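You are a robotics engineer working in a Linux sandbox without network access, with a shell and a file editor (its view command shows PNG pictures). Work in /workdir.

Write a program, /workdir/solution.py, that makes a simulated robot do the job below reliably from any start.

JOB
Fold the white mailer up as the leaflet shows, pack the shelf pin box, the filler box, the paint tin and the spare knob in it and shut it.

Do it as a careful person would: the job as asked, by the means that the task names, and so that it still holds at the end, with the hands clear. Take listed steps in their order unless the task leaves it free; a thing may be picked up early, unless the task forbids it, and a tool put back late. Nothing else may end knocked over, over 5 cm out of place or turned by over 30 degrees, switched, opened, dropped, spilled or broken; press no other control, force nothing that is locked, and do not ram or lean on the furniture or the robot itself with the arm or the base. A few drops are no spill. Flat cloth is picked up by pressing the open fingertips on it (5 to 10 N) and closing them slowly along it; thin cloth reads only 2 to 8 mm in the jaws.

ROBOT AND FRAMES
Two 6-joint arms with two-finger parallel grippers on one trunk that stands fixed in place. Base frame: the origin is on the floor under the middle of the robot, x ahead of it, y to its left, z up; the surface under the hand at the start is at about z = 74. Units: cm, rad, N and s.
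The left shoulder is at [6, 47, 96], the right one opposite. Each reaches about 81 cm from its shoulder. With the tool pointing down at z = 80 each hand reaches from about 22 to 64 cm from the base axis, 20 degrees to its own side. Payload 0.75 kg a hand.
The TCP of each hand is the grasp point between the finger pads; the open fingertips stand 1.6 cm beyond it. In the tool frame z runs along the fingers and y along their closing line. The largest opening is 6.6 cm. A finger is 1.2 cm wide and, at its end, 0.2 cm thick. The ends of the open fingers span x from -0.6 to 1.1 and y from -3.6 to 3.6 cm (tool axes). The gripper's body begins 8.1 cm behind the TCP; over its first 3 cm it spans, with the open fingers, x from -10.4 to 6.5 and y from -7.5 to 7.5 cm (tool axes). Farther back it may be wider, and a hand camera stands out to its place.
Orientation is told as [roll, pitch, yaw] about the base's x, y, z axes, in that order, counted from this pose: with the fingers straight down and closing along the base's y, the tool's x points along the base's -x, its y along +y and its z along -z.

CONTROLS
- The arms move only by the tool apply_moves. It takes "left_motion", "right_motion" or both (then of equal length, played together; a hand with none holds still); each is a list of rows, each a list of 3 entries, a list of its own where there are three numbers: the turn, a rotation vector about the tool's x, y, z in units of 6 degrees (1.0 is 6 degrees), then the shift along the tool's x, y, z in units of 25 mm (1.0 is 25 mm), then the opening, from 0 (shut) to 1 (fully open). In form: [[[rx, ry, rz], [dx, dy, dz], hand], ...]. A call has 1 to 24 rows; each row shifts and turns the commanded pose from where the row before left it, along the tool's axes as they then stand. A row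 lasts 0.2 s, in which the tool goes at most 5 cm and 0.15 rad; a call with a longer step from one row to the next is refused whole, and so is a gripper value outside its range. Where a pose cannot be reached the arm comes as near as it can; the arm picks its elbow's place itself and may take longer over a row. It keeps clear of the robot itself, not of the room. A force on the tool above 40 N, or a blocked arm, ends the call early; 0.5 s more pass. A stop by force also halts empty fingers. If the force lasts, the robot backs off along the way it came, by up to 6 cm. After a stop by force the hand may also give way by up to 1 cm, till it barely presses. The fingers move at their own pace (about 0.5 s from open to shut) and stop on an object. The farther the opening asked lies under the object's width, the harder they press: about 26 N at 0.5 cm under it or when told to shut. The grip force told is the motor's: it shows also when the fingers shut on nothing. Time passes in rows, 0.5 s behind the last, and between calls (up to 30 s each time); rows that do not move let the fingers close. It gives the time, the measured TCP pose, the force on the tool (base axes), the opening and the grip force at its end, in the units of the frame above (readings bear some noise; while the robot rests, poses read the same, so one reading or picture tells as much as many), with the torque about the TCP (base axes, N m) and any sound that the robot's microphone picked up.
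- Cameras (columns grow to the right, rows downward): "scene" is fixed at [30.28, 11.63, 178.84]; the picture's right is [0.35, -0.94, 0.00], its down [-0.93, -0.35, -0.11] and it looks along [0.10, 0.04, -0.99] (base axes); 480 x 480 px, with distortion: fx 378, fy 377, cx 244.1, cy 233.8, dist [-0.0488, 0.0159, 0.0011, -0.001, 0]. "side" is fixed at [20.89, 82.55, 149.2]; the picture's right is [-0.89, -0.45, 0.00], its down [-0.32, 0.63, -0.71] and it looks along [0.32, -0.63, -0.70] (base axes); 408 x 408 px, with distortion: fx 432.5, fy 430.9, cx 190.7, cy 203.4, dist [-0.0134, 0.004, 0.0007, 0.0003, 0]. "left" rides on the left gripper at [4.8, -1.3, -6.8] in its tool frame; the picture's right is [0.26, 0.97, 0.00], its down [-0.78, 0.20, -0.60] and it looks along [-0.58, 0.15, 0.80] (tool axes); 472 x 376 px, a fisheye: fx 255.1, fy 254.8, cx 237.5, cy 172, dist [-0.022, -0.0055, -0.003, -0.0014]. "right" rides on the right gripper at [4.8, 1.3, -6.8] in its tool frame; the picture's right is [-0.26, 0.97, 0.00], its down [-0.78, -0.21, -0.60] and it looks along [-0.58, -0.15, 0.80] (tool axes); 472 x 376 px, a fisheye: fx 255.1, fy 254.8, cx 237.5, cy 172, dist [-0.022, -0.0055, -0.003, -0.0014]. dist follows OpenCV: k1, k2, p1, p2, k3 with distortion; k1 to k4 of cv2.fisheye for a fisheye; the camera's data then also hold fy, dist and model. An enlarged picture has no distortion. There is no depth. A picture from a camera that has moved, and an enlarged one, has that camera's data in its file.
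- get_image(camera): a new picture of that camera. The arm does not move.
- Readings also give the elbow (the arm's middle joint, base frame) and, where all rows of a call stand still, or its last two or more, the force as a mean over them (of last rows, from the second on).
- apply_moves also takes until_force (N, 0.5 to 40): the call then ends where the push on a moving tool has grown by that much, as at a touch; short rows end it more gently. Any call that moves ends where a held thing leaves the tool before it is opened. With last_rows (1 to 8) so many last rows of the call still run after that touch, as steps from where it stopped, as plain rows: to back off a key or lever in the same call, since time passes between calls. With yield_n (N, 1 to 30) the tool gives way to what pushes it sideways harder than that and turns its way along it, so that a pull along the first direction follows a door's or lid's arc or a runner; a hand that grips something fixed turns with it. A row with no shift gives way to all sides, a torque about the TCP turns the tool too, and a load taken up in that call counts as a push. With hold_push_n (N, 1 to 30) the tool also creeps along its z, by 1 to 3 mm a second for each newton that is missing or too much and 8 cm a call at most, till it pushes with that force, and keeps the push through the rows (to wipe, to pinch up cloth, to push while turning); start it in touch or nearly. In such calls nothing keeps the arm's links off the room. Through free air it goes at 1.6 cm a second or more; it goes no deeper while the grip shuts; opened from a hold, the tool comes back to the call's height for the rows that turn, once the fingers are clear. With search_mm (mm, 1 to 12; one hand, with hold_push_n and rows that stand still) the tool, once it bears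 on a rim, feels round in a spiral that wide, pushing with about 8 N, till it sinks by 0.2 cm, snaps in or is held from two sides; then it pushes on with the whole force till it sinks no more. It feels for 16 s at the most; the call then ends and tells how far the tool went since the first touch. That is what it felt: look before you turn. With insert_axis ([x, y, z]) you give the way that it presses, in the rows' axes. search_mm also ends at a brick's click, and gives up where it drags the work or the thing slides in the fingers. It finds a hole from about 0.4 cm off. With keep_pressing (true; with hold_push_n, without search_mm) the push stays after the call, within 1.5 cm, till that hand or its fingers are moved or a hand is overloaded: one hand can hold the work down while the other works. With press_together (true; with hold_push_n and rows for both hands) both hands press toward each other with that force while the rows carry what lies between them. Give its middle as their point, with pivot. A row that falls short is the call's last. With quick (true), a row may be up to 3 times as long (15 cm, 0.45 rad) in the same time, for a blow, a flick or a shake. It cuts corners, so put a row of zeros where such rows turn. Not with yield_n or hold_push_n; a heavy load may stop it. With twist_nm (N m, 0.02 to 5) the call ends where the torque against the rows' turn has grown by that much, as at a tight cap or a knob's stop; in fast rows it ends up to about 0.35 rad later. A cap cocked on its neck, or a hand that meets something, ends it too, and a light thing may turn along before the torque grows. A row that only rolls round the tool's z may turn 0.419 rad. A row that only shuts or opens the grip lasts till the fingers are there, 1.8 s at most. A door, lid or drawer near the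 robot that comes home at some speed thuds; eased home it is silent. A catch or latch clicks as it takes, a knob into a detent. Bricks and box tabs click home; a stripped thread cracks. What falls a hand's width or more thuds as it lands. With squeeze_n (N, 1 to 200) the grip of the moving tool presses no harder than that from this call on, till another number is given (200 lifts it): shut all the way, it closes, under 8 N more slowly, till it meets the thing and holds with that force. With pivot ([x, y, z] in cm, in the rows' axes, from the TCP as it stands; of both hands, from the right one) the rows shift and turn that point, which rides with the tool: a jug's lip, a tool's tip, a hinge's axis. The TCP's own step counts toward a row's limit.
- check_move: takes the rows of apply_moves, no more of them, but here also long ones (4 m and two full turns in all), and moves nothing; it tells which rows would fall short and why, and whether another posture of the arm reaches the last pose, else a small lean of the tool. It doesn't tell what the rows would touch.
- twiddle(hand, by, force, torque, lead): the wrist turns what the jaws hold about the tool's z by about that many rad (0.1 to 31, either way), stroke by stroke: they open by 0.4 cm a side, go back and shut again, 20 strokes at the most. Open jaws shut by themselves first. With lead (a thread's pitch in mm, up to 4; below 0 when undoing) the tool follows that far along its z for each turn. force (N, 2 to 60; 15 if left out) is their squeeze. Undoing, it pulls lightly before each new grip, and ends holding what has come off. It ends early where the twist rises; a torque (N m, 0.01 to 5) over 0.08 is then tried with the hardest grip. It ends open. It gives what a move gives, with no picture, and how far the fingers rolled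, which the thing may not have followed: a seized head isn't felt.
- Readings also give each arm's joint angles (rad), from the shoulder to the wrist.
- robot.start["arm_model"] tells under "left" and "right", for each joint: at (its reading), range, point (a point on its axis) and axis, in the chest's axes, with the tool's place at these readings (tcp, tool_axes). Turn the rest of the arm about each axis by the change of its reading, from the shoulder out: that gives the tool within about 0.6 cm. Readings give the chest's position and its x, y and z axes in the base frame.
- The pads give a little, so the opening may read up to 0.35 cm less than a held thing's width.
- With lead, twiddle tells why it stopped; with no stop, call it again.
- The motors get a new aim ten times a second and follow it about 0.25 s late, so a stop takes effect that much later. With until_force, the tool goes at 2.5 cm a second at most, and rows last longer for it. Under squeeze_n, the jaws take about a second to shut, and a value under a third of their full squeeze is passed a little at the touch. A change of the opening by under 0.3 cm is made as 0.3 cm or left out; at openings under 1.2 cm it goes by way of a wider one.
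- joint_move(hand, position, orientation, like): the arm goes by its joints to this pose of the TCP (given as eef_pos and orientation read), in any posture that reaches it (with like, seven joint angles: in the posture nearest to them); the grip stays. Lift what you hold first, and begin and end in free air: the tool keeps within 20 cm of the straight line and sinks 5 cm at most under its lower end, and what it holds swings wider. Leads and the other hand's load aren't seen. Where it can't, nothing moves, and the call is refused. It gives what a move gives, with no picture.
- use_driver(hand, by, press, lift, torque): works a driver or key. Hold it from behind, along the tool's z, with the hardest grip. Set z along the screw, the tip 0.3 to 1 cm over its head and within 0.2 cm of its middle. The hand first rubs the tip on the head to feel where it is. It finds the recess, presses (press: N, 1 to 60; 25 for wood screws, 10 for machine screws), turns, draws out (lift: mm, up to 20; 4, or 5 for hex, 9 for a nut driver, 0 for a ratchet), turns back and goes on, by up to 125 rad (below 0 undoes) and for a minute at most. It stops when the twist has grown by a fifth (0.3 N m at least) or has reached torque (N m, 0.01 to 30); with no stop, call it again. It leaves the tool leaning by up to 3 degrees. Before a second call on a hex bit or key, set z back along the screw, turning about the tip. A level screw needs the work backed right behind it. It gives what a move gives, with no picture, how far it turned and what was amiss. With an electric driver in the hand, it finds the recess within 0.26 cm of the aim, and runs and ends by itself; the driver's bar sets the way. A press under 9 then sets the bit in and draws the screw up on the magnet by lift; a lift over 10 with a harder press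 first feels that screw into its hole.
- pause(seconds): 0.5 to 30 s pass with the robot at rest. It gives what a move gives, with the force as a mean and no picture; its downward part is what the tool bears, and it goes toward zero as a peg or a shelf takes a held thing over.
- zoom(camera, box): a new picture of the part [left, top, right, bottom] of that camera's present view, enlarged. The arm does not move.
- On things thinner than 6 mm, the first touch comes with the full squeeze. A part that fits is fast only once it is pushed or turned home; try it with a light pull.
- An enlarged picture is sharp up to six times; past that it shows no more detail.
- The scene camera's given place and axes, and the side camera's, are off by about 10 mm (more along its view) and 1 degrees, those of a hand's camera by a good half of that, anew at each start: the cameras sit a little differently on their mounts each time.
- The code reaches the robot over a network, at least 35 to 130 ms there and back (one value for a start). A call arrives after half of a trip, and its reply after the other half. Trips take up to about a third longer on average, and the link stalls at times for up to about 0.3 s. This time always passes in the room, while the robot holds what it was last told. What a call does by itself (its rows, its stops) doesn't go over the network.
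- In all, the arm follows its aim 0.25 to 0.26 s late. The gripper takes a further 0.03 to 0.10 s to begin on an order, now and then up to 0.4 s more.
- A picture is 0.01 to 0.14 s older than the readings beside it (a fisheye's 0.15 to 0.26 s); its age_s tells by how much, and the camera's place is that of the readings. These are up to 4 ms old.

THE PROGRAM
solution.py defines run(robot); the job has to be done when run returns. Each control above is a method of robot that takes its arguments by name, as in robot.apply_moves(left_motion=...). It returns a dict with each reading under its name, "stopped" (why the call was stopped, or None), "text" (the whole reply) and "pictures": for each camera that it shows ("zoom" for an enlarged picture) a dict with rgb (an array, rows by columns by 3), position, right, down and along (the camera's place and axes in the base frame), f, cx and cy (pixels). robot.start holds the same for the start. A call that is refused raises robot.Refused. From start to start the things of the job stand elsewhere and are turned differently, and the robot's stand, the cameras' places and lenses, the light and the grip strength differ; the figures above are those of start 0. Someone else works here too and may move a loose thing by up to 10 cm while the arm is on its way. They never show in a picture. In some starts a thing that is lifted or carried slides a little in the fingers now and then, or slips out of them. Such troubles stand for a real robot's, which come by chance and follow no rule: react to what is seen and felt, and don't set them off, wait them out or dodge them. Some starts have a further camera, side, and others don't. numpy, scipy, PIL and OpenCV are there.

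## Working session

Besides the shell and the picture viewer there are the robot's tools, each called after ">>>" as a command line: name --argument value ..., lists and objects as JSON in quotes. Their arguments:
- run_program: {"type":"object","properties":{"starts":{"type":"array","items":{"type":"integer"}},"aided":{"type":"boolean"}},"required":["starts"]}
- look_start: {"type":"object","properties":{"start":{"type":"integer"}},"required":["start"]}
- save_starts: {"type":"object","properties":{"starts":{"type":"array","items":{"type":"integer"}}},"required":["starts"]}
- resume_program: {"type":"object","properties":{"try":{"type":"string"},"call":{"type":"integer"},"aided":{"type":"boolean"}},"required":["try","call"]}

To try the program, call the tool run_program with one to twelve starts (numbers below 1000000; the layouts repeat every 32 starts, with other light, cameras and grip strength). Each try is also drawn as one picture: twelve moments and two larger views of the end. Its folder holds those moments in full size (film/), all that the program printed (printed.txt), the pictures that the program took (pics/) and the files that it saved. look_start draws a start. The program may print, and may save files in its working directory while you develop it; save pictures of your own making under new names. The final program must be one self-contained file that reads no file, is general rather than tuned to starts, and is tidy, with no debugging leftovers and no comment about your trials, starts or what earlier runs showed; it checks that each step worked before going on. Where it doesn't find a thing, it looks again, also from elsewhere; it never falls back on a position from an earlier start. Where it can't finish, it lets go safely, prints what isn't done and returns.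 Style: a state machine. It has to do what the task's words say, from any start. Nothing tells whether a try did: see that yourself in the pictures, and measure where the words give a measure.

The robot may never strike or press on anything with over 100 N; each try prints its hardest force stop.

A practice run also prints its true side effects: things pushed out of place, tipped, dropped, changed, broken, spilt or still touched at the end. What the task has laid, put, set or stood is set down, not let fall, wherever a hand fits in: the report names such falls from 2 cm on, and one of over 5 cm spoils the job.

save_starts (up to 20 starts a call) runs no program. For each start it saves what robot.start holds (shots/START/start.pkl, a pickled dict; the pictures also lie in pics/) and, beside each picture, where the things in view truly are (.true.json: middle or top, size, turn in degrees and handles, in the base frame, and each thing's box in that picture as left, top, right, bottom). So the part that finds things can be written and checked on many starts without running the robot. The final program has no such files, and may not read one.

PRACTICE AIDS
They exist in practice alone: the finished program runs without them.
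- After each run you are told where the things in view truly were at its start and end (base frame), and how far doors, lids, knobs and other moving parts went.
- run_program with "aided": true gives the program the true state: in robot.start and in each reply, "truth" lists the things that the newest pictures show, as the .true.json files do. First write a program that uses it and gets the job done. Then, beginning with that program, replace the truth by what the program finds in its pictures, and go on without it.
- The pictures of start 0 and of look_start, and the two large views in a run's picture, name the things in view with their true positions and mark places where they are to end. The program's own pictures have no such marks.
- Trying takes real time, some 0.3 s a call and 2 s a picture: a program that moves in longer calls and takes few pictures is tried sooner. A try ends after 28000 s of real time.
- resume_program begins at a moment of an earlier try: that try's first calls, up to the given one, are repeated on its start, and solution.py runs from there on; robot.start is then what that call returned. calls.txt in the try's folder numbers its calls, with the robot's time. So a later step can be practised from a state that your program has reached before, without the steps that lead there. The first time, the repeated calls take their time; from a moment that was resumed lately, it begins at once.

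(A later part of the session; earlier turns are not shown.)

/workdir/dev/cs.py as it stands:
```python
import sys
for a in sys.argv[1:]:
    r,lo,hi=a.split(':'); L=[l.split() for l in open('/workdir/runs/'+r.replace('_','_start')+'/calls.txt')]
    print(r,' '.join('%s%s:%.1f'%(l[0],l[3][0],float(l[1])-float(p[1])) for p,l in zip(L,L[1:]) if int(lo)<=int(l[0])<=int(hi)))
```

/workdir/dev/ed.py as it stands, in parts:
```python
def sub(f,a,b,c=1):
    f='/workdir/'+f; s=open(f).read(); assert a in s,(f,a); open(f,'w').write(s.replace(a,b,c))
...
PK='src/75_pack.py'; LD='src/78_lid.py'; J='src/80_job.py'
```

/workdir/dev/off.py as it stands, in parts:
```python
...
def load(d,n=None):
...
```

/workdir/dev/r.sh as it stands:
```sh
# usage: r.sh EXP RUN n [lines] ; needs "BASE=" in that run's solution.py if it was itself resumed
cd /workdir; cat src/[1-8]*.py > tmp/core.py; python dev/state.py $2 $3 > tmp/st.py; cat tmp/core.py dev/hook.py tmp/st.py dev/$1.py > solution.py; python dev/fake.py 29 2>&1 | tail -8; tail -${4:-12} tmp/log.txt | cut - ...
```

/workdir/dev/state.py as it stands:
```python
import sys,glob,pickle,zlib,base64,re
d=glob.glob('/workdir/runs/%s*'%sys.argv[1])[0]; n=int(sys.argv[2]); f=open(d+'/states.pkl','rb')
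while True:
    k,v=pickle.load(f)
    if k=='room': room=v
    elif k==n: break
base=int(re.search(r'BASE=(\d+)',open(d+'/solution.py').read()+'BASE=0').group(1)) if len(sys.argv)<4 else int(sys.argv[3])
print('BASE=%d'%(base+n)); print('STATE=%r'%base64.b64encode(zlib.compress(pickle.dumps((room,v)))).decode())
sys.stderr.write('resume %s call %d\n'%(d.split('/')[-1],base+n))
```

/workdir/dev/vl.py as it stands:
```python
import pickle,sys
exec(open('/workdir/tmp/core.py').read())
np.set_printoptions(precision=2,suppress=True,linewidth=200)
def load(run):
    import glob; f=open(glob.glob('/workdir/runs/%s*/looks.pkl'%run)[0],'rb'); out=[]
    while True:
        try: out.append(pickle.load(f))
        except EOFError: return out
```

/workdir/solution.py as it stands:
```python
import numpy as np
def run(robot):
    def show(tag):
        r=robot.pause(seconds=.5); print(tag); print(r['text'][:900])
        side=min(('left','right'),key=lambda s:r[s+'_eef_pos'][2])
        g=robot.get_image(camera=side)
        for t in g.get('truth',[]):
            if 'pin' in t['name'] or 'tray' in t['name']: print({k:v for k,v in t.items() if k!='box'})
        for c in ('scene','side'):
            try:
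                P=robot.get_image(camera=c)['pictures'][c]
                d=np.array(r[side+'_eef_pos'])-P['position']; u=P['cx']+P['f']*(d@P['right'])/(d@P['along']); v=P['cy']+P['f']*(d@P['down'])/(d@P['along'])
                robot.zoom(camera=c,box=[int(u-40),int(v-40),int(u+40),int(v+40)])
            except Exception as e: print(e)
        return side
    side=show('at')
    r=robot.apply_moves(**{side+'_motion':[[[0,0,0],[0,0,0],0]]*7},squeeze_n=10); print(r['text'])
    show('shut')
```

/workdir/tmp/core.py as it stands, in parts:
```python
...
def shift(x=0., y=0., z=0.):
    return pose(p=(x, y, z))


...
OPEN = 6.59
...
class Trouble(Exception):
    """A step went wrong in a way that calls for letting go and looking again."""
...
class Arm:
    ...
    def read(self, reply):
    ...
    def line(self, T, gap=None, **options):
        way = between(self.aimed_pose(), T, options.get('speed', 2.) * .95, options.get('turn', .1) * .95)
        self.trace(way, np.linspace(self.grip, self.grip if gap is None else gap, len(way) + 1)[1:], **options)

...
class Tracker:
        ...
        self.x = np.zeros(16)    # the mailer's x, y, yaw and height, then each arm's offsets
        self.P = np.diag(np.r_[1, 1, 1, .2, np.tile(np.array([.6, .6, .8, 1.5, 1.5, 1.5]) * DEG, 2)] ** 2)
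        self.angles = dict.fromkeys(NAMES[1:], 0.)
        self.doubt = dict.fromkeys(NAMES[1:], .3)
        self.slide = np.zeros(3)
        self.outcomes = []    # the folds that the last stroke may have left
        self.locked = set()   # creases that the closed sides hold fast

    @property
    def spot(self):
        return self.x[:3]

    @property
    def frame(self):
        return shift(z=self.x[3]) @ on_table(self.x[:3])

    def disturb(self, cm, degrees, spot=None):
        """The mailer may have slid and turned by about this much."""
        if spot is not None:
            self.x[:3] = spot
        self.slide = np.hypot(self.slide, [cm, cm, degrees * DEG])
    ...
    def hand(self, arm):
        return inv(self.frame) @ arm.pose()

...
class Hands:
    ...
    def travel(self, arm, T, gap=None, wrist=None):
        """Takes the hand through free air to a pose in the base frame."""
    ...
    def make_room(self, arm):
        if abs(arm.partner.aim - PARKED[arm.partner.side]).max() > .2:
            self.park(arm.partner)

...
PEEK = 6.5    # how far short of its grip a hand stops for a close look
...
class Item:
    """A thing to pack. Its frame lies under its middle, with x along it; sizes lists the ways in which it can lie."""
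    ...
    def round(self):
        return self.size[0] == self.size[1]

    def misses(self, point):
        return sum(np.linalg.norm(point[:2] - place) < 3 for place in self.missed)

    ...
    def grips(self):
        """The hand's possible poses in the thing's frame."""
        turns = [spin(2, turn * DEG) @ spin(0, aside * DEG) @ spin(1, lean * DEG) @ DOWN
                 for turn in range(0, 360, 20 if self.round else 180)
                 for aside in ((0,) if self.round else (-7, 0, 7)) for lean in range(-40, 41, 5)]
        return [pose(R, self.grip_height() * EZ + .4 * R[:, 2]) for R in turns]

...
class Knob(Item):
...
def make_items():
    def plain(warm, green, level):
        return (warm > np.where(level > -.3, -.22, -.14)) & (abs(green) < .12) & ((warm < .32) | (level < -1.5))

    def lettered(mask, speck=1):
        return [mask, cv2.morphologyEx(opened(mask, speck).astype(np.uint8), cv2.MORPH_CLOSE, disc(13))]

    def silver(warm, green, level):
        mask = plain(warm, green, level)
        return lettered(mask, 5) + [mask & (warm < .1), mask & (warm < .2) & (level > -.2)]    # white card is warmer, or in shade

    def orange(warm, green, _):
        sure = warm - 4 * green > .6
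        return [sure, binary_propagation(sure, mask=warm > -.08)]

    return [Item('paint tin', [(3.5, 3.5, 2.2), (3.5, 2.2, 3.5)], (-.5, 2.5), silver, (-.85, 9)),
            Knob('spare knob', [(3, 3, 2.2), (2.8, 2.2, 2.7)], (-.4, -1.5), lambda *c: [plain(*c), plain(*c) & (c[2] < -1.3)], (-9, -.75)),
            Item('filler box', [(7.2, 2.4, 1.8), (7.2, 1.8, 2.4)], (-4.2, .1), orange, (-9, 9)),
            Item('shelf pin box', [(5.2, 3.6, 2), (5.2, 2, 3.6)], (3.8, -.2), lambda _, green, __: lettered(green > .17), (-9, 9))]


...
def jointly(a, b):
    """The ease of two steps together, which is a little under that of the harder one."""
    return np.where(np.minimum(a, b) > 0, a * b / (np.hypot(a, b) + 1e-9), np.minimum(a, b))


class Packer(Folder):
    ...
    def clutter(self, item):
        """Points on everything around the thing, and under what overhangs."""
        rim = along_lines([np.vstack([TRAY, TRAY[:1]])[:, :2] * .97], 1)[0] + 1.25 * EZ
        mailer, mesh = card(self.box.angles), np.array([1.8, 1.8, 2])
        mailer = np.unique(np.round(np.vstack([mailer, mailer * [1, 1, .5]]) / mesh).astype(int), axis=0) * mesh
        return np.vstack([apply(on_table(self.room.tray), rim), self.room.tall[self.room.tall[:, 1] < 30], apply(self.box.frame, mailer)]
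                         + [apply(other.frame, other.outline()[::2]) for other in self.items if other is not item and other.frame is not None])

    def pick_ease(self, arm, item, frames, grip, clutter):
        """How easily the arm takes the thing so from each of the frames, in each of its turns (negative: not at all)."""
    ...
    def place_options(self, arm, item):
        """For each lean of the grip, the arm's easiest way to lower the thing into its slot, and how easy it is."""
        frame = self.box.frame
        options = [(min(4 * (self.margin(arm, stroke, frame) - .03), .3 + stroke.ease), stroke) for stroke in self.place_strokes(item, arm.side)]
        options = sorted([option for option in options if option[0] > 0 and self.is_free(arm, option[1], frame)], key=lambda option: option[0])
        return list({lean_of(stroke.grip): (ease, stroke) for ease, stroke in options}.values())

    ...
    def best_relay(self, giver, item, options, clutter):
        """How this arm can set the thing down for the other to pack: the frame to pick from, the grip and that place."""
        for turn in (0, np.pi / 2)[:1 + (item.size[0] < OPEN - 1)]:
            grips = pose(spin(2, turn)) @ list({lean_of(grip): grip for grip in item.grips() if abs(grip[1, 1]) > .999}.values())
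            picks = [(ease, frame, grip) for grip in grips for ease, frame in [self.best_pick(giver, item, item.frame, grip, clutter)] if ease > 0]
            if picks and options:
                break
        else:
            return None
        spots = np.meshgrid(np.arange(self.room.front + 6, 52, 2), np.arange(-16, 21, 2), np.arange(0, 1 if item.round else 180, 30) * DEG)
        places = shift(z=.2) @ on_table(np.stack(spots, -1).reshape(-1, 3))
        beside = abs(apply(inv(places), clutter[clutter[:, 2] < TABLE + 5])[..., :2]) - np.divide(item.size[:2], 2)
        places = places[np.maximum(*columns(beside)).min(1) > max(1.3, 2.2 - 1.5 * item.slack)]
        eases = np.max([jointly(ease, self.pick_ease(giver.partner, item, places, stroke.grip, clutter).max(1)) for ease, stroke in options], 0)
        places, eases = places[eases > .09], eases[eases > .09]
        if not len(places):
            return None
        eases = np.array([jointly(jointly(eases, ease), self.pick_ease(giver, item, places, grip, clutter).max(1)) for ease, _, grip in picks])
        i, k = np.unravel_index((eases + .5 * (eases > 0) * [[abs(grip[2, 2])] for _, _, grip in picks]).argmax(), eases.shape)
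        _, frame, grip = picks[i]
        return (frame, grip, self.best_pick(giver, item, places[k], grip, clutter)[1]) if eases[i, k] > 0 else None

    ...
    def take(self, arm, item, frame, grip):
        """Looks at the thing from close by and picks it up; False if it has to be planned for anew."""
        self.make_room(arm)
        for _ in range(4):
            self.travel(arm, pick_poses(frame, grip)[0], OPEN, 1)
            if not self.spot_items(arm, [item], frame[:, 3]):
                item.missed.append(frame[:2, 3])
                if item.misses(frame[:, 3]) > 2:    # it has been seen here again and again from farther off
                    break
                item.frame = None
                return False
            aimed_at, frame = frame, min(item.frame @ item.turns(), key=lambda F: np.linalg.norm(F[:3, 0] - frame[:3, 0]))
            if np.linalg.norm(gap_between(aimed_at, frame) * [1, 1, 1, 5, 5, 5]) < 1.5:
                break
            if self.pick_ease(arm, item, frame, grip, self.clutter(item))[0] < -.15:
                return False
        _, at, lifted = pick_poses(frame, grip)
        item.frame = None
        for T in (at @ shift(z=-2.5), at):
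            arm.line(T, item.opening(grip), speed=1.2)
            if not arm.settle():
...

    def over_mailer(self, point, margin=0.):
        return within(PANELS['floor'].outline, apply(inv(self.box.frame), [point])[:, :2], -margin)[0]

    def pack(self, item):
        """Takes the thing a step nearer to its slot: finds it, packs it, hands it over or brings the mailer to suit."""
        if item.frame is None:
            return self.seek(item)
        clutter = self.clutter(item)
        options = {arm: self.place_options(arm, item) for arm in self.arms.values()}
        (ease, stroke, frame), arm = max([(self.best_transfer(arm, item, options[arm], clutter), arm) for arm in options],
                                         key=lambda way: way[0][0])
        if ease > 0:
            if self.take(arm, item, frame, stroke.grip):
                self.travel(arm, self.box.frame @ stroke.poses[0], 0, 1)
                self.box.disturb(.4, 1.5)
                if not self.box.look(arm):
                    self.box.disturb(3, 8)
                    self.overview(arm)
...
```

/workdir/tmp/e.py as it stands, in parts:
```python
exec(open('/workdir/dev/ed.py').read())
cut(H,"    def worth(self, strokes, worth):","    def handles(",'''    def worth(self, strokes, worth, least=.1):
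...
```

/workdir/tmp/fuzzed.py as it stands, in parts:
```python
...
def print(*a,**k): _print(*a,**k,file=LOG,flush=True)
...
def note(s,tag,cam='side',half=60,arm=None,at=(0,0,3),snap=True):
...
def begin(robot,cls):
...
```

```bash
cd /workdir && cat > dev/it5.py <<'EOF'
import pickle,sys
f=open('/workdir/runs/%s/items.pkl'%sys.argv[1].replace('_','_start'),'rb')
while True:
    try: d=pickle.load(f)
    except EOFError: break
    print(d['n'],d['camera'][:3,3].round(1),{k.split()[-2]:(t['centre'],t['yaw'],t['tilt']) for k,t in d['truth'].items() if 'mailer' not in k and 'tilt' in t and 'leaf' not in k})
EOF
python dev/it5.py 090_108; python dev/it5.py 095_123; python dev/cs.py 090_108:552:580; python dev/cs.py 095_123:533:582
```

```text
447 [ 30.5 -22.1 105.7] {'blue': ([36.4, -17.8, 74.7], 119.0, 0), 'filler': ([31.0, -16.3, 75.3], -154.0, 0), 'paint': ([42.4, -18.7, 75.5], 119.0, 0), 'pin': ([34.0, -23.4, 75.4], 123.0, 0), 'spare': ([39.1, -11.9, 75.5], 119.0, 0)}
450 [ 47.3 -27.5  86.7] {'blue': ([36.4, -17.8, 74.7], 119.0, 0), 'filler': ([31.0, -16.3, 75.3], -154.0, 0), 'paint': ([42.4, -18.7, 75.5], 119.0, 0), 'pin': ([34.0, -23.4, 75.4], 123.0, 0), 'spare': ([39.1, -11.9, 75.5], 119.0, 0)}
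467 [47.5  4.2 89.6] {'filler': ([31.0, -16.3, 75.3], -154.0, 0), 'paint': ([46.6, 1.9, 75.1], 48.0, 0), 'pin': ([34.0, -23.4, 75.4], 123.0, 0), 'spare': ([39.1, -11.9, 75.5], 119.0, 0)}
486 [ 39.4 -13.8  90. ] {'blue': ([36.4, -17.8, 74.7], 119.0, 0), 'filler': ([31.0, -16.3, 75.3], -154.0, 0), 'paint': ([33.4, 11.4, 75.4], -41.0, 0), 'pin': ([34.0, -23.4, 75.4], 123.0, 0), 'spare': ([39.1, -11.9, 75.5], 119.0, 0)}
502 [46.7  2.5 89.1] {'filler': ([31.0, -16.3, 75.3], -154.0, 0), 'paint': ([33.4, 11.4, 75.4], -41.0, 0), 'pin': ([34.0, -23.4, 75.4], 123.0, 0), 'spare': ([44.9, 2.6, 75.1], 105.0, 0)}
520 [ 31.1 -14.9  90.7] {'blue': ([36.4, -17.8, 74.7], 119.0, 0), 'filler': ([31.0, -16.3, 75.3], -154.0, 0), 'paint': ([33.4, 11.4, 75.4], -41.0, 0), 'pin': ([34.0, -23.4, 75.4], 123.0, 0), 'spare': ([36.7, 10.5, 75.4], -71.0, 0)}
538 [45.3 -0.6 89.6] {'filler': ([47.1, 0.5, 74.9], 90.0, 0), 'paint': ([33.4, 11.4, 75.4], -41.0, 0), 'pin': ([34.0, -23.4, 75.4], 123.0, 0), 'spare': ([36.7, 10.5, 75.4], -71.0, 0)}
557 [ 34.8 -24.6  90.7] {'blue': ([36.4, -17.8, 74.7], 119.0, 0), 'filler': ([34.0, 7.6, 75.2], -21.0, 0), 'paint': ([33.2, 12.1, 75.4], -35.0, 0), 'pin': ([34.0, -23.4, 75.4], 123.0, 0), 'spare': ([36.8, 10.7, 75.4], -71.0, 0)}
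572 [ 30.5 -22.6 104.5] {'blue': ([36.3, -17.8, 74.7], 119.0, 0), 'filler': ([34.0, 7.6, 75.2], -21.0, 0), 'paint': ([33.2, 12.1, 75.4], -35.0, 0), 'pin': ([36.8, -18.1, 75.4], 124.0, 0), 'spare': ([36.8, 10.7, 75.4], -71.0, 0)}
575 [ 38.1 -19.1  90.6] {'blue': ([36.3, -17.8, 74.7], 119.0, 0), 'filler': ([34.0, 7.6, 75.2], -21.0, 0), 'paint': ([33.2, 12.1, 75.4], -35.0, 0), 'pin': ([36.8, -18.1, 75.4], 124.0, 0), 'spare': ([36.8, 10.7, 75.4], -71.0, 0)}
591 [47.2  1.5 89.6] {'filler': ([34.0, 7.6, 75.2], -21.0, 0), 'paint': ([33.2, 12.1, 75.4], -35.0, 0), 'pin': ([44.9, 2.4, 75.0], 89.0, 0), 'spare': ([36.8, 10.7, 75.4], -71.0, 0)}
448 [ 36.4 -14.  101.4] {'paint': ([32.6, -4.5, 75.5], -42.0, 0), 'filler': ([44.2, -3.1, 75.3], 45.0, 0), 'blue': ([38.6, -3.4, 74.7], -42.0, 0), 'pin': ([39.0, 2.6, 75.4], -38.0, 0), 'spare': ([38.0, -9.8, 75.5], -42.0, 0)}
453 [34.6 -3.  89.5] {'paint': ([32.6, -4.5, 75.5], -42.0, 0), 'filler': ([44.2, -3.1, 75.3], 45.0, 0), 'blue': ([38.6, -3.4, 74.7], -42.0, 0), 'pin': ([39.0, 2.6, 75.4], -38.0, 0), 'spare': ([38.0, -9.8, 75.5], -42.0, 0)}
473 [31.7 -3.9 87.2] {'paint': ([42.3, 22.0, 75.4], 98.0, 0), 'filler': ([44.8, -3.2, 75.3], 48.0, 0), 'blue': ([39.3, -3.9, 74.7], -39.0, 0), 'pin': ([39.4, 2.2, 75.4], -35.0, 0), 'spare': ([38.8, -10.3, 75.5], -39.0, 0)}
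493 [ 33.3 -14.2 102.2] {'paint': ([42.2, 22.0, 75.4], 98.0, 0), 'filler': ([44.6, -3.6, 75.3], 47.0, 0), 'blue': ([39.0, -4.2, 74.7], -39.0, 0), 'pin': ([39.2, 1.8, 75.4], -35.0, 0), 'spare': ([38.4, 22.0, 75.4], 22.0, 0)}
496 [ 39.  -10.3 105.4] {'paint': ([42.2, 22.0, 75.4], 98.0, 0), 'filler': ([44.6, -3.6, 75.3], 47.0, 0), 'blue': ([39.0, -4.2, 74.7], -39.0, 0), 'pin': ([39.2, 1.8, 75.4], -35.0, 0), 'spare': ([38.4, 22.0, 75.4], 22.0, 0)}
499 [38.5 -7.6 89.5] {'paint': ([42.2, 22.0, 75.4], 98.0, 0), 'filler': ([44.6, -3.6, 75.3], 47.0, 0), 'blue': ([39.0, -4.2, 74.7], -39.0, 0), 'pin': ([39.2, 1.8, 75.4], -35.0, 0), 'spare': ([38.4, 22.0, 75.4], 22.0, 0)}
518 [40.4 -3.  89.5] {'paint': ([42.2, 22.0, 75.4], 98.0, 0), 'filler': ([38.9, -4.3, 75.3], -32.0, 0), 'blue': ([39.0, -4.2, 74.7], -39.0, 0), 'pin': ([39.2, 1.9, 75.4], -35.0, 0), 'spare': ([38.4, 22.0, 75.4], 22.0, 0)}
539 [30.9 -3.4 88.2] {'paint': ([42.1, 22.3, 75.4], 97.0, 0), 'filler': ([39.9, 26.2, 75.2], -2.0, 0), 'blue': ([39.0, -4.2, 74.7], -39.0, 0), 'pin': ([39.2, 1.9, 75.4], -35.0, 0), 'spare': ([38.3, 22.3, 75.4], 21.0, 0)}
558 [42.9 -1.6 89.5] {'paint': ([42.1, 22.3, 75.4], 97.0, 0), 'filler': ([39.9, 26.2, 75.2], -2.0, 0), 'blue': ([39.0, -4.2, 74.7], -39.0, 0), 'pin': ([40.1, -4.2, 75.4], -31.0, 0), 'spare': ([38.3, 22.3, 75.4], 21.0, 0)}
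572 [ 33.8 -11.9 105.6] {'paint': ([42.1, 22.3, 75.4], 97.0, 0), 'filler': ([39.9, 26.2, 75.2], -2.0, 0), 'blue': ([39.4, -4.8, 74.7], -39.0, 0), 'pin': ([40.9, -2.1, 75.4], -32.0, 0), 'spare': ([38.3, 22.3, 75.4], 21.0, 0)}
578 [43.3  0.4 89.8] {'paint': ([42.1, 22.3, 75.4], 97.0, 0), 'filler': ([39.9, 26.2, 75.2], -2.0, 0), 'blue': ([39.4, -4.8, 74.7], -39.0, 0), 'pin': ([40.9, -2.1, 75.4], -32.0, 0), 'spare': ([38.3, 22.3, 75.4], 21.0, 0)}
090_108 552z:0.0 553a:1.7 554a:3.6 555a:2.9 556p:1.1 557g:0.1 558a:2.1 559a:1.2 560a:4.6 561z:0.1 562a:1.2 563j:0.8 564a:1.4 565a:3.0 566a:4.5 567p:1.1 568g:0.1 569a:4.6 570a:2.1 571p:1.1 572g:0.1 573a:2.1 574p:1.1 575g:0.0 576a:2.1 577a:1.4 578a:3.5 579g:0.1 580a:1.4
095_123 533a:1.6 534a:1.5 535a:5.4 536a:0.8 537a:3.4 538p:1.0 539g:0.1 540a:1.6 541a:1.0 542a:1.2 543a:1.0 544a:3.0 545g:0.0 546a:1.4 547a:1.0 548a:0.8 549a:2.2 550a:2.2 551z:0.0 552a:1.7 553a:3.3 554a:5.5 555a:1.4 556a:1.2 557p:1.1 558g:0.0 559a:1.7 560a:1.1 561z:0.1 562a:1.2 563j:0.8 564a:1.4 565a:5.6 566a:0.8 567p:1.1 568g:0.0 569a:3.3 570a:2.4 571p:1.0 572g:0.1 573a:3.1 574a:5.6 575a:1.3 576a:1.6 577p:1.0 578g:0.1 579a:1.6 580a:1.2 581a:4.0 582g:0.1
```

```bash
cd /workdir && cat dev/ed.py dev/off.py dev/e6.py; python - <<'EOF'
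exec(open('/workdir/dev/ed.py').read())
sub(PK,"""        for turn in (0, np.pi / 2)[:1 + (item.size[0] < OPEN - 1)]:
""","""        for turn in (0, np.pi / 2)[:1 + (item.size[0] < OPEN - 1 and item.slack > .5)]:    # by its ends, it barely fits the jaws
""")
EOF
export OMP_NUM_THREADS=1; sh dev/r.sh e6 095_start124 486 400 | grep -v "^  " | head -24
```

```text
def sub(f,a,b,c=1):
    f='/workdir/'+f; s=open(f).read(); assert a in s,(f,a); open(f,'w').write(s.replace(a,b,c))
def cut(f,a,b,new):
    f='/workdir/'+f; s=open(f).read(); i=s.index(a); j=s.index(b,i) if b else len(s); open(f,'w').write(s[:i]+new+s[j:])
K,M,V,A,R,P,H,F,HK='src/10_kin.py src/20_model.py src/30_vision.py src/40_arm.py src/45_room.py src/50_plan.py src/60_hands.py src/70_fold.py dev/hook.py'.split()
PK='src/75_pack.py'; LD='src/78_lid.py'; J='src/80_job.py'
exec(open('/workdir/dev/vl.py').read())
import json,os,time
FORMED={'front':89,'back':89,**{k+' '+n:v for n in 'LR' for k,v in(('outer',90),('top',88),('inner',92),('front ear',90),('back ear',90))}}
def job(n,cls,angles={}):
    st=pickle.load(open(f'/workdir/shots/{n}/start.pkl','rb')); T={t['name']:t for t in json.load(open(f'/workdir/shots/{n}/pics/000_scene.true.json'))['things']}
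    r=type('R',(),dict(start=st))(); j=cls(r); P=st['pictures']['scene']; M=T['white mailer']; j.box.x[:3]=[*M['centre'][:2],M['yaw']*DEG]
    j.room=Room(TopView(P,camera_pose(P)),j.box.spot,j.box.angles); j.box.expect(angles,1); j.items=make_items()
    for it in j.items: t=T[it.name]; it.frame=shift(z=.4)@on_table([*t['centre'][:2],t['yaw']*DEG])
    if 'shallow blue tray' in T: t=T['shallow blue tray']; j.room.tray=np.array([*t['centre'][:2],t['yaw']*DEG])
    return j
def load(d,n=None):
    import glob
    f=open((glob.glob('/workdir/runs/%s'%d+'*'*(d[-1]!='/')) if isinstance(d,str) else ['/workdir/tmp/d%d'%d])[0]+'/states.pkl','rb')
    while True:
        try: k,v=pickle.load(f)
        except EOFError: break
        if k=='room': room=v
        else:
            S=v
            if k==n: break
    j=Job(type('R',(),dict(start=pickle.load(open('/workdir/shots/0/start.pkl','rb'))))()); j.__dict__.update(S['j']); j.box.__dict__.update(S['box']); j.room=Room.__new__(Room); j.room.__dict__.update(room); j.room.taken=j.room.free_above<=0; j.truth=S['truth']
    for i,d in zip(j.items,S['items']): i.__dict__.update(d)
    for k,a in j.arms.items(): a.__dict__.update(S['arms'][k]); a.sample=j.robot.start['pictures'][k]
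    print('spot',j.box.spot/[1,1,DEG],'front',j.room.front,'tray',j.room.tray[:2],'leaflet',j.room.tall[:,:2].min(0),j.room.tall[:,1].max(),{''.join(w[0] for w in k.split()):round(v) for k,v in j.box.angles.items() if abs(v)>1 and k not in j.box.locked}); return j
def show(tag,w):
    print(tag,(w>.1).sum(),' '.join('%d:%d'%(y,c) for y,c in zip(range(-180,180,10),(w>.1).sum((0,1))) if c), *((SPOTS[w>.1].min(0)[:2],SPOTS[w>.1].max(0)[:2]) if (w>.1).any() else ''))
def pic(f):
    P=json.load(open(f+'.json')); P['rgb']=cv2.imread(f+'.png')[...,::-1].copy(); return P
def rebuilt(run,n,home,spot,angles,f='010_scene'):
    j=job(n,Job); P=pic('/workdir/runs/%s/pics/%s'%(run,f)); v=TopView(P,camera_pose(P)); flat=dict.fromkeys(NAMES[1:],0.); t=np.array(home)*[1,1,DEG]
    sp=v.find(v.only(v.white),faces(flat),t,6,t[2]+np.arange(-5,6,5)*DEG)[0]; j.room=Room(TopView(P,shift(*(t-sp)[:2])@camera_pose(P)),t,flat)
    j.box.x[:3]=np.array(spot)*[1,1,DEG]; j.box.expect(angles,1); print('front',j.room.front,'tray',j.room.tray[:2],'leaflet',j.room.tall[:,:2].min(0),j.room.tall[:,1].max()); return j
def run(robot):
    j=begin(robot,Job)
    try: j.run()
    except SystemExit: pass
    j.note('end'); print('END t=%.0f cpu=%.0f wall=%.0f'%(j.robot.t,time.process_time(),time.time()-T0))
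FAKE ok 137 calls 178.7999999999984
restored TRUE [46.4, 25.6, 74.1] -66 
STATE pack_things t=0 n=4 cpu=0 wall=0
drag by front to [ 44.  32. -70.]
 stroke front {} w1 m0.33
STATE pack_things t=9 n=12 cpu=2 wall=1
STATE pack_things t=23 n=26 cpu=2 wall=2
STATE fold_wings t=23 n=26 cpu=2 wall=2
drag by front to [ 36.  20. -80.]
 stroke front {} w1 m0.46
 stroke wing L {'wL': 33} w1 m0.23
STATE fold_wings t=53 n=51 cpu=4 wall=4
 stroke wing L {'wL': 92, 'L': 0} w1 m0.23
STATE fold_wings t=65 n=57 cpu=5 wall=4
drag by front to [34. 18. 70.]
 stroke front {} w1 m0.16
 stroke wing R {'wR': 33} w1 m0.28
STATE fold_wings t=104 n=84 cpu=7 wall=6
 stroke wing R {'wR': 92, 'L': 0} w1 m0.28
STATE fold_wings t=120 n=91 cpu=7 wall=7
STATE fold_tuck t=120 n=91 cpu=7 wall=7
drag by front to [ 40.  22. 150.]
 stroke front {} w1 m0.60
 stroke tuck {'L': 0, 'T': 62} w1 m0.33resume 095_start124 call 486
```

```bash
cd /workdir && cat dev/i10.sh dev/i10.py; grep -n "def finger_distance" -A16 src/*.py | cut -d- -f3- | head -40
```

```text
cd /workdir; cat src/[1-8]*.py > tmp/core.py; n=$(nproc); rm -f tmp/det*.pkl
for i in $(seq 0 $((n-1))); do OMP_NUM_THREADS=1 python dev/i10.py $i $n & done; wait
python - <<'P'
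import pickle,glob,numpy as np
L=sum([pickle.load(open(f,'rb')) for f in glob.glob('/workdir/tmp/det*.pkl')],[])
for name in sorted({l[2] for l in L}):
    M=[l for l in L if l[2]==name]; due=[l for l in M if l[3]==1 and l[4]]; good=[l for l in due if l[5] and l[6]<2.6]
    print(name,len(M),'due',len(due),'good',len(good),'dist',np.percentile([l[6] for l in good],[50,90]).round(2),'err',np.percentile([l[7] for l in good],[50,90,100]).round(2),'side',sum(l[8] for l in good))
    print(' missed',[(l[0],l[1]) for l in due if not l[5]]); F=[l for l in M if l[5] and l[6]>=2.6]
    print(' false',len(F),'of them due',[(l[0],l[1]) for l in F if l[3]==1 and l[4]],'errs',np.sort([l[7] for l in F]).round(2))
P
# detection statistics over all recorded looks
__name__='x'; exec(open('/workdir/dev/i7.py').read())
from multiprocessing import Pool
def one(run):
  out=[]
  for r in recs(run):
    P=r['picture']; view=r['view']; tint=tints(*view,r['bare'])
    for it in make_items()[:int(os.environ.get('N',1))]:
        t=r['truth'].get(it.name)
        vis=t and (sample(view[2],project(P,view[1],apply(on_table([*t['centre'][:2],t['yaw']*DEG]),it.outline()*1.3)))>.99).mean() or 0
        near=bool(t and np.linalg.norm(np.array(t['centre'][:2])-r['near'][:2])<12)
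        ok=it.find(*view,tint,r['near'],r['room'])
        out.append((run,r['n'],it.name,vis,near,ok,np.linalg.norm(it.frame[:2,3]-(t['centre'][:2] if t else 0)) if ok else 0,it.error if ok else 0,it.size!=it.sizes[0]))
  return out
runs=[f.split('/')[-2].replace('_start','_') for f in sorted(glob.glob('/workdir/runs/*/items.pkl'))]
L=[]
for run in runs[int(sys.argv[1])::int(sys.argv[2])]:
    try: L+=one(run)
    except Exception as e: print(run,repr(e)[:80])
pickle.dump(L,open('/workdir/tmp/det%s.pkl'%sys.argv[1],'wb'))
src/10_kin.py:191:def finger_distance(points, gap, closing=False):
    """From points in the hand's frame to the fingers, or to all the room that they sweep in closing."""
    x, y, z = columns(points)
    y, depth = abs(y) - float(gap) / 2, np.clip(-z, 0, 6.5)
    across = np.maximum(y - .2 - .42 * depth, -np.inf if closing else .096 * depth - y)
    return outside(np.maximum(x - .2 * depth, -x - .35 * depth) - .5, across, np.maximum(z, -z - 10))


@functools.lru_cache()
def body_corners(side):
    return np.array([[box[i, 0], box[j, 1], box[k, 2]] for box in hand_boxes(side)
                     for i in (0, 1) for j in (0, 1) for k in (0, 1)])


def finger_corners(gap):
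    return np.array([[x, s * (gap / 2 + y), z] for s in (1, -1)
                     for x, y, z in ((-.5, 0, 0), (.5, 0, 0), (-2.2, 2.9, -6.5), (1.5, 2.9, -6.5))])
```

```bash
cd /workdir && python - <<'EOF'
exec(open('/workdir/dev/ed.py').read())
sub(PK,"""            Item('filler box', [(7.2, 2.4, 1.8), (7.2, 1.8, 2.4)], (-4.2, .1), orange, (-9, 9)),
            Item('shelf pin box', [(5.2, 3.6, 2), (5.2, 2, 3.6)], (3.8, -.2), lambda _, green, __: lettered(green > .17), (-9, 9))]""",
"""            Item('filler box', [(7.2, 2.4, 1.8), (7.2, 1.8, 2.4), (2.4, 1.8, 7.2)], (-4.2, .1), orange, (-9, 9)),
            Item('shelf pin box', [(5.2, 3.6, 2), (5.2, 2, 3.6), (3.6, 2, 5.2)], (3.8, -.2), lambda *c: lettered(c[1] > .17), (-9, 9))]""")
sub(PK,"""    def misses(self, point):""","""    @property
    def upended(self):
        return self.size[2] > 5

    def misses(self, point):""")
sub(PK,"""                item.frame = None
                return False
            aimed_at,""","""                item.frame = None
            if item.frame is None or item.upended:
                return False
            aimed_at,""")
sub(PK,"""    def over_mailer(self, point, margin=0.):""",'''    def tip_over(self, item, clutter):
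        """Lays a box that has come to stand on its end flat again, with one finger of the open hand."""
        ways = []
        for arm, grip, toward in itertools.product(self.arms.values(), item.grips(), (-4.5, 4.5)):
            frames = item.frame @ np.array([np.eye(4), shift(y=toward)])
            ease = self.pick_ease(arm, item, frames, grip, clutter)[:, 0].min()
            ways.append((jointly(ease, np.linalg.norm(clutter[:, :2] - frames[1, :2, 3], axis=1).min() / 10), arm, frames @ grip))
        ease, arm, (first, last) = max(ways, key=lambda way: way[0])
        if ease > 0:
            self.make_room(arm)
            self.travel(arm, first @ shift(z=-PEEK), OPEN, 1)
            item.frame = None
            for T in (first, last, shift(z=7) @ last):
                arm.line(T, speed=.7)
        return ease > 0

    def over_mailer(self, point, margin=0.):''')
sub(PK,"""        options = {arm: self.place_options(arm, item) for arm in self.arms.values()}
""","""        if item.upended and self.tip_over(item, clutter):
            return
        options = {arm: [] if item.upended else self.place_options(arm, item) for arm in self.arms.values()}
""")
sub('dev/i10.py',"it.size!=it.sizes[0]))","it.sizes.index(it.size)))")
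sub('dev/i10.sh',"'side',sum(l[8] for l in good))","'side',sum(l[8]==1 for l in good),'end',[(l[0],l[1]) for l in M if l[5] and l[8]==2])")
EOF
time N=4 sh dev/i10.sh | cut -c1-1200
```

```text
filler box 762 due 162 good 161 dist [0.44 0.85] err [0.11 0.14 0.24] side 0 end [('064_6', 459)]
 missed [('095_124', 607)]
 false 0 of them due [] errs []
paint tin 762 due 218 good 196 dist [0.46 0.84] err [0.11 0.2  0.34] side 0 end []
 missed [('064_6', 454), ('064_6', 464), ('067_42', 478), ('067_63', 633), ('064_7', 526), ('095_124', 521), ('095_124', 536), ('095_124', 545), ('095_124', 599), ('095_124', 607), ('095_124', 645), ('095_124', 659), ('095_124', 719), ('095_124', 728), ('095_124', 798), ('095_124', 854), ('095_124', 910), ('095_124', 967), ('095_124', 974), ('095_124', 1024)]
 false 17 of them due [('095_124', 705), ('095_124', 861)] errs [0.18 0.23 0.28 0.28 0.3  0.32 0.32 0.33 0.33 0.33 0.33 0.34 0.34 0.34
 0.35 0.35 0.35]
shelf pin box 762 due 232 good 231 dist [0.45 0.81] err [0.14 0.27 0.33] side 0 end [('095_124', 508), ('095_124', 511), ('095_124', 518), ('095_124', 521), ('095_124', 529), ('095_124', 568), ('095_124', 571), ('095_124', 583), ('095_124', 595), ('095_124', 631), ('095_124', 634), ('095_124', 637), ('095_124', 645), ('095_124', 649), ('095_124', 652), ('095_124', 655), ('095_124', 691), ('095_124', 694), ('095_124', 697), ('095_124', 705), ('095_124', 709), ('095_124', 712), ('095_124', 715), ('095_124', 756), ('095_124', 761), ('095_124', 766), ('095_124', 771), ('095_124', 774), ('095_124', 784), ('095_124', 791), ('095_124', 794), ('095_124', 827), ('095_124', 830), ('095_124', 837), ('095_124', 840), ('095_124', 844), ('095_124', 847), ('095_124', 850), ('095_124', 883), ('095_124', 886), ('095_124', 896), ('095_124', 906), ('095_124',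 940), ('095_124', 943), ('095_124', 946), ('095_124', 953), ('095_124', 963), ('095_124', 997), ('095_124', 1000), ('095_124', 1003), ('095_124', 1020)]
 missed [('095_124', 788)]
 false 0 of them due [] errs []
spare knob 762 due 253 good 248 dist [0.46 0.77] err [0.09 0.14 0.3 ] side 0 end []
 missed [('095_124', 599), ('095_124', 667)]
 false 6 of them due [('095_124', 728), ('095_124', 910), ('095_124', 1024)] errs [0.2  0.24 0.3  0.31 0.32 0.35]
real	3m40.534s
user	7m2.934s
sys	0m1.451s
```

```bash
cd /workdir && cat > dev/e10.py <<'EOF'
def run(robot):
    j=begin(robot,Job); j.upset=Trouble('x'); LIMIT['stop']='fold_wings'
    try: j.run()
    except SystemExit: pass
    j.note('end'); print('END t=%.0f cpu=%.0f wall=%.0f'%(j.robot.t,time.process_time(),time.time()-T0))
EOF
export OMP_NUM_THREADS=1; sh dev/r.sh e10 095_start124 497 20
```

```text
FAKE ok 37 calls 41.200000000000045
restored TRUE [46.4, 25.6, 74.1] -66 
STATE pack_things t=0 n=4 cpu=0 wall=0
STATE pack_things t=8 n=11 cpu=1 wall=1
STATE pack_things t=22 n=23 cpu=1 wall=1
STATE pack_things t=41 n=39 cpu=2 wall=2
STATE fold_wings t=41 n=39 cpu=2 wall=2
END t=41 cpu=2 wall=2resume 095_start124 call 497
```

>>> resume_program --try "095_start124" --call 495 --aided true

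```text
start 124: the program ran to its end; ended at 1501 s after 427 calls; force stops 0; side effects: none; picture: runs/097_start124/film.png
truly, at the start (base frame, cm): white mailer middle [38.7, 35.4, 74.1], turned -70.0 degrees; shelf pin box middle [42.0, 3.0, 75.4], turned -50.0 degrees; white mailer inside top [39.1, 35.5, 74.3], turned -70.0 degrees; filler box middle [45.9, -3.7, 75.3], turned 33.0 degrees; paint tin middle [34.2, -2.6, 75.5], turned -54.0 degrees; spare knob middle [38.3, -8.9, 75.5], turned -54.0 degrees; white mailer front wall middle [30.9, 32.6, 74.1], turned to 0.0 degrees (shut 90.0, open 0.0); white mailer left front ear middle [27.4, 42.9, 74.1], turned to -0.0 degrees (shut 90.0, open 0.0); white mailer right front ear middle [34.7, 22.4, 74.1], turned to -0.0 degrees (shut 90.0, open 0.0); white mailer left outer wall middle [34.8, 46.5, 74.1], turned to -0.0 degrees (shut 90.0, open 0.0); white mailer right outer wall middle [42.7, 24.3, 74.1], turned to -0.0 degrees (shut 90.0, open 0.0); white mailer back wall middle [46.5, 38.2, 74.1], turned to -0.0 degrees (shut 90.0, open 0.0); white mailer left wall top middle [33.7, 49.5, 74.1], turned to 0.0 degrees (shut 90.0, open 0.0); white mailer left back ear middle [42.7, 48.4, 74.1], turned to 0.0 degrees (shut 90.0, open 0.0); white mailer right wall top middle [43.7, 21.3, 74.1], turned to 0.0 degrees (shut 90.0, open 0.0); white mailer left inner wall middle [32.6, 52.5, 74.1], turned to 0.0 degrees (shut 90.0, open 0.0)
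truly, at the end (base frame, cm): white mailer middle [43.4, 38.0, 74.1], turned -69.0 degrees; shelf pin box middle [41.6, 4.1, 77.0], turned 90.0 degrees; white mailer inside top [43.8, 38.1, 74.3], turned -69.0 degrees; filler box middle [42.2, 42.1, 75.2], turned -160.0 degrees; paint tin middle [45.6, 39.4, 75.4], turned 57.0 degrees; spare knob middle [42.9, 37.6, 75.4], turned 2.0 degrees; white mailer tuck flap middle [48.5, 39.9, 93.0], turned to 0.0 degrees (shut 90.0, open 0.0); white mailer left lid wing middle [45.0, 49.1, 85.3], turned to 0.4 degrees (shut 90.0, open 0.0); white mailer lid middle [48.5, 39.9, 85.2], turned to -0.4 degrees (shut 90.0, open 0.0); white mailer left wall top middle [40.4, 46.0, 80.0], turned to 80.9 degrees (shut 90.0, open 0.0); white mailer left inner wall middle [40.6, 45.6, 77.2], turned to 98.3 degrees (shut 90.0, open 0.0); white mailer left outer wall middle [40.3, 46.3, 77.1], turned to 89.6 degrees (shut 90.0, open 0.0); white mailer left front ear middle [37.6, 44.9, 76.9], turned to 89.5 degrees (shut 90.0, open 0.0); white mailer right lid wing middle [51.9, 30.7, 85.3], turned to 1.2 degrees (shut 90.0, open 0.0); white mailer front wall middle [38.4, 36.1, 77.0], turned to 89.5 degrees (shut 90.0, open 0.0); white mailer back wall middle [48.5, 39.9, 77.1], turned to 90.1 degrees (shut 90.0, open 0.0)
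truly, parts that move: white mailer front wall turns from 90 (shut) to 0 (open) degrees: 0 at the start, 0 to 89.5 on the way, 89.5 at the end; white mailer left front ear turns from 90 (shut) to 0 (open) degrees: -0 at the start, -0 to 89.5 on the way, 89.5 at the end; white mailer right front ear turns from 90 (shut) to 0 (open) degrees: -0 at the start, -0 to 89.5 on the way, 89.5 at the end; white mailer left outer wall turns from 90 (shut) to 0 (open) degrees: -0 at the start, -0 to 89.6 on the way, 89.6 at the end; white mailer right outer wall turns from 90 (shut) to 0 (open) degrees: -0 at the start, -0 to 89.5 on the way, 89.5 at the end; white mailer back wall turns from 90 (shut) to 0 (open) degrees: -0 at the start, -0 to 90.2 on the way, 90.1 at the end; white mailer left wall top turns from 90 (shut) to 0 (open) degrees: 0 at the start, 0 to 80.9 on the way, 80.9 at the end; white mailer left back ear turns from 90 (shut) to 0 (open) degrees: 0 at the start, 0 to 89.5 on the way, 89.5 at the end
```

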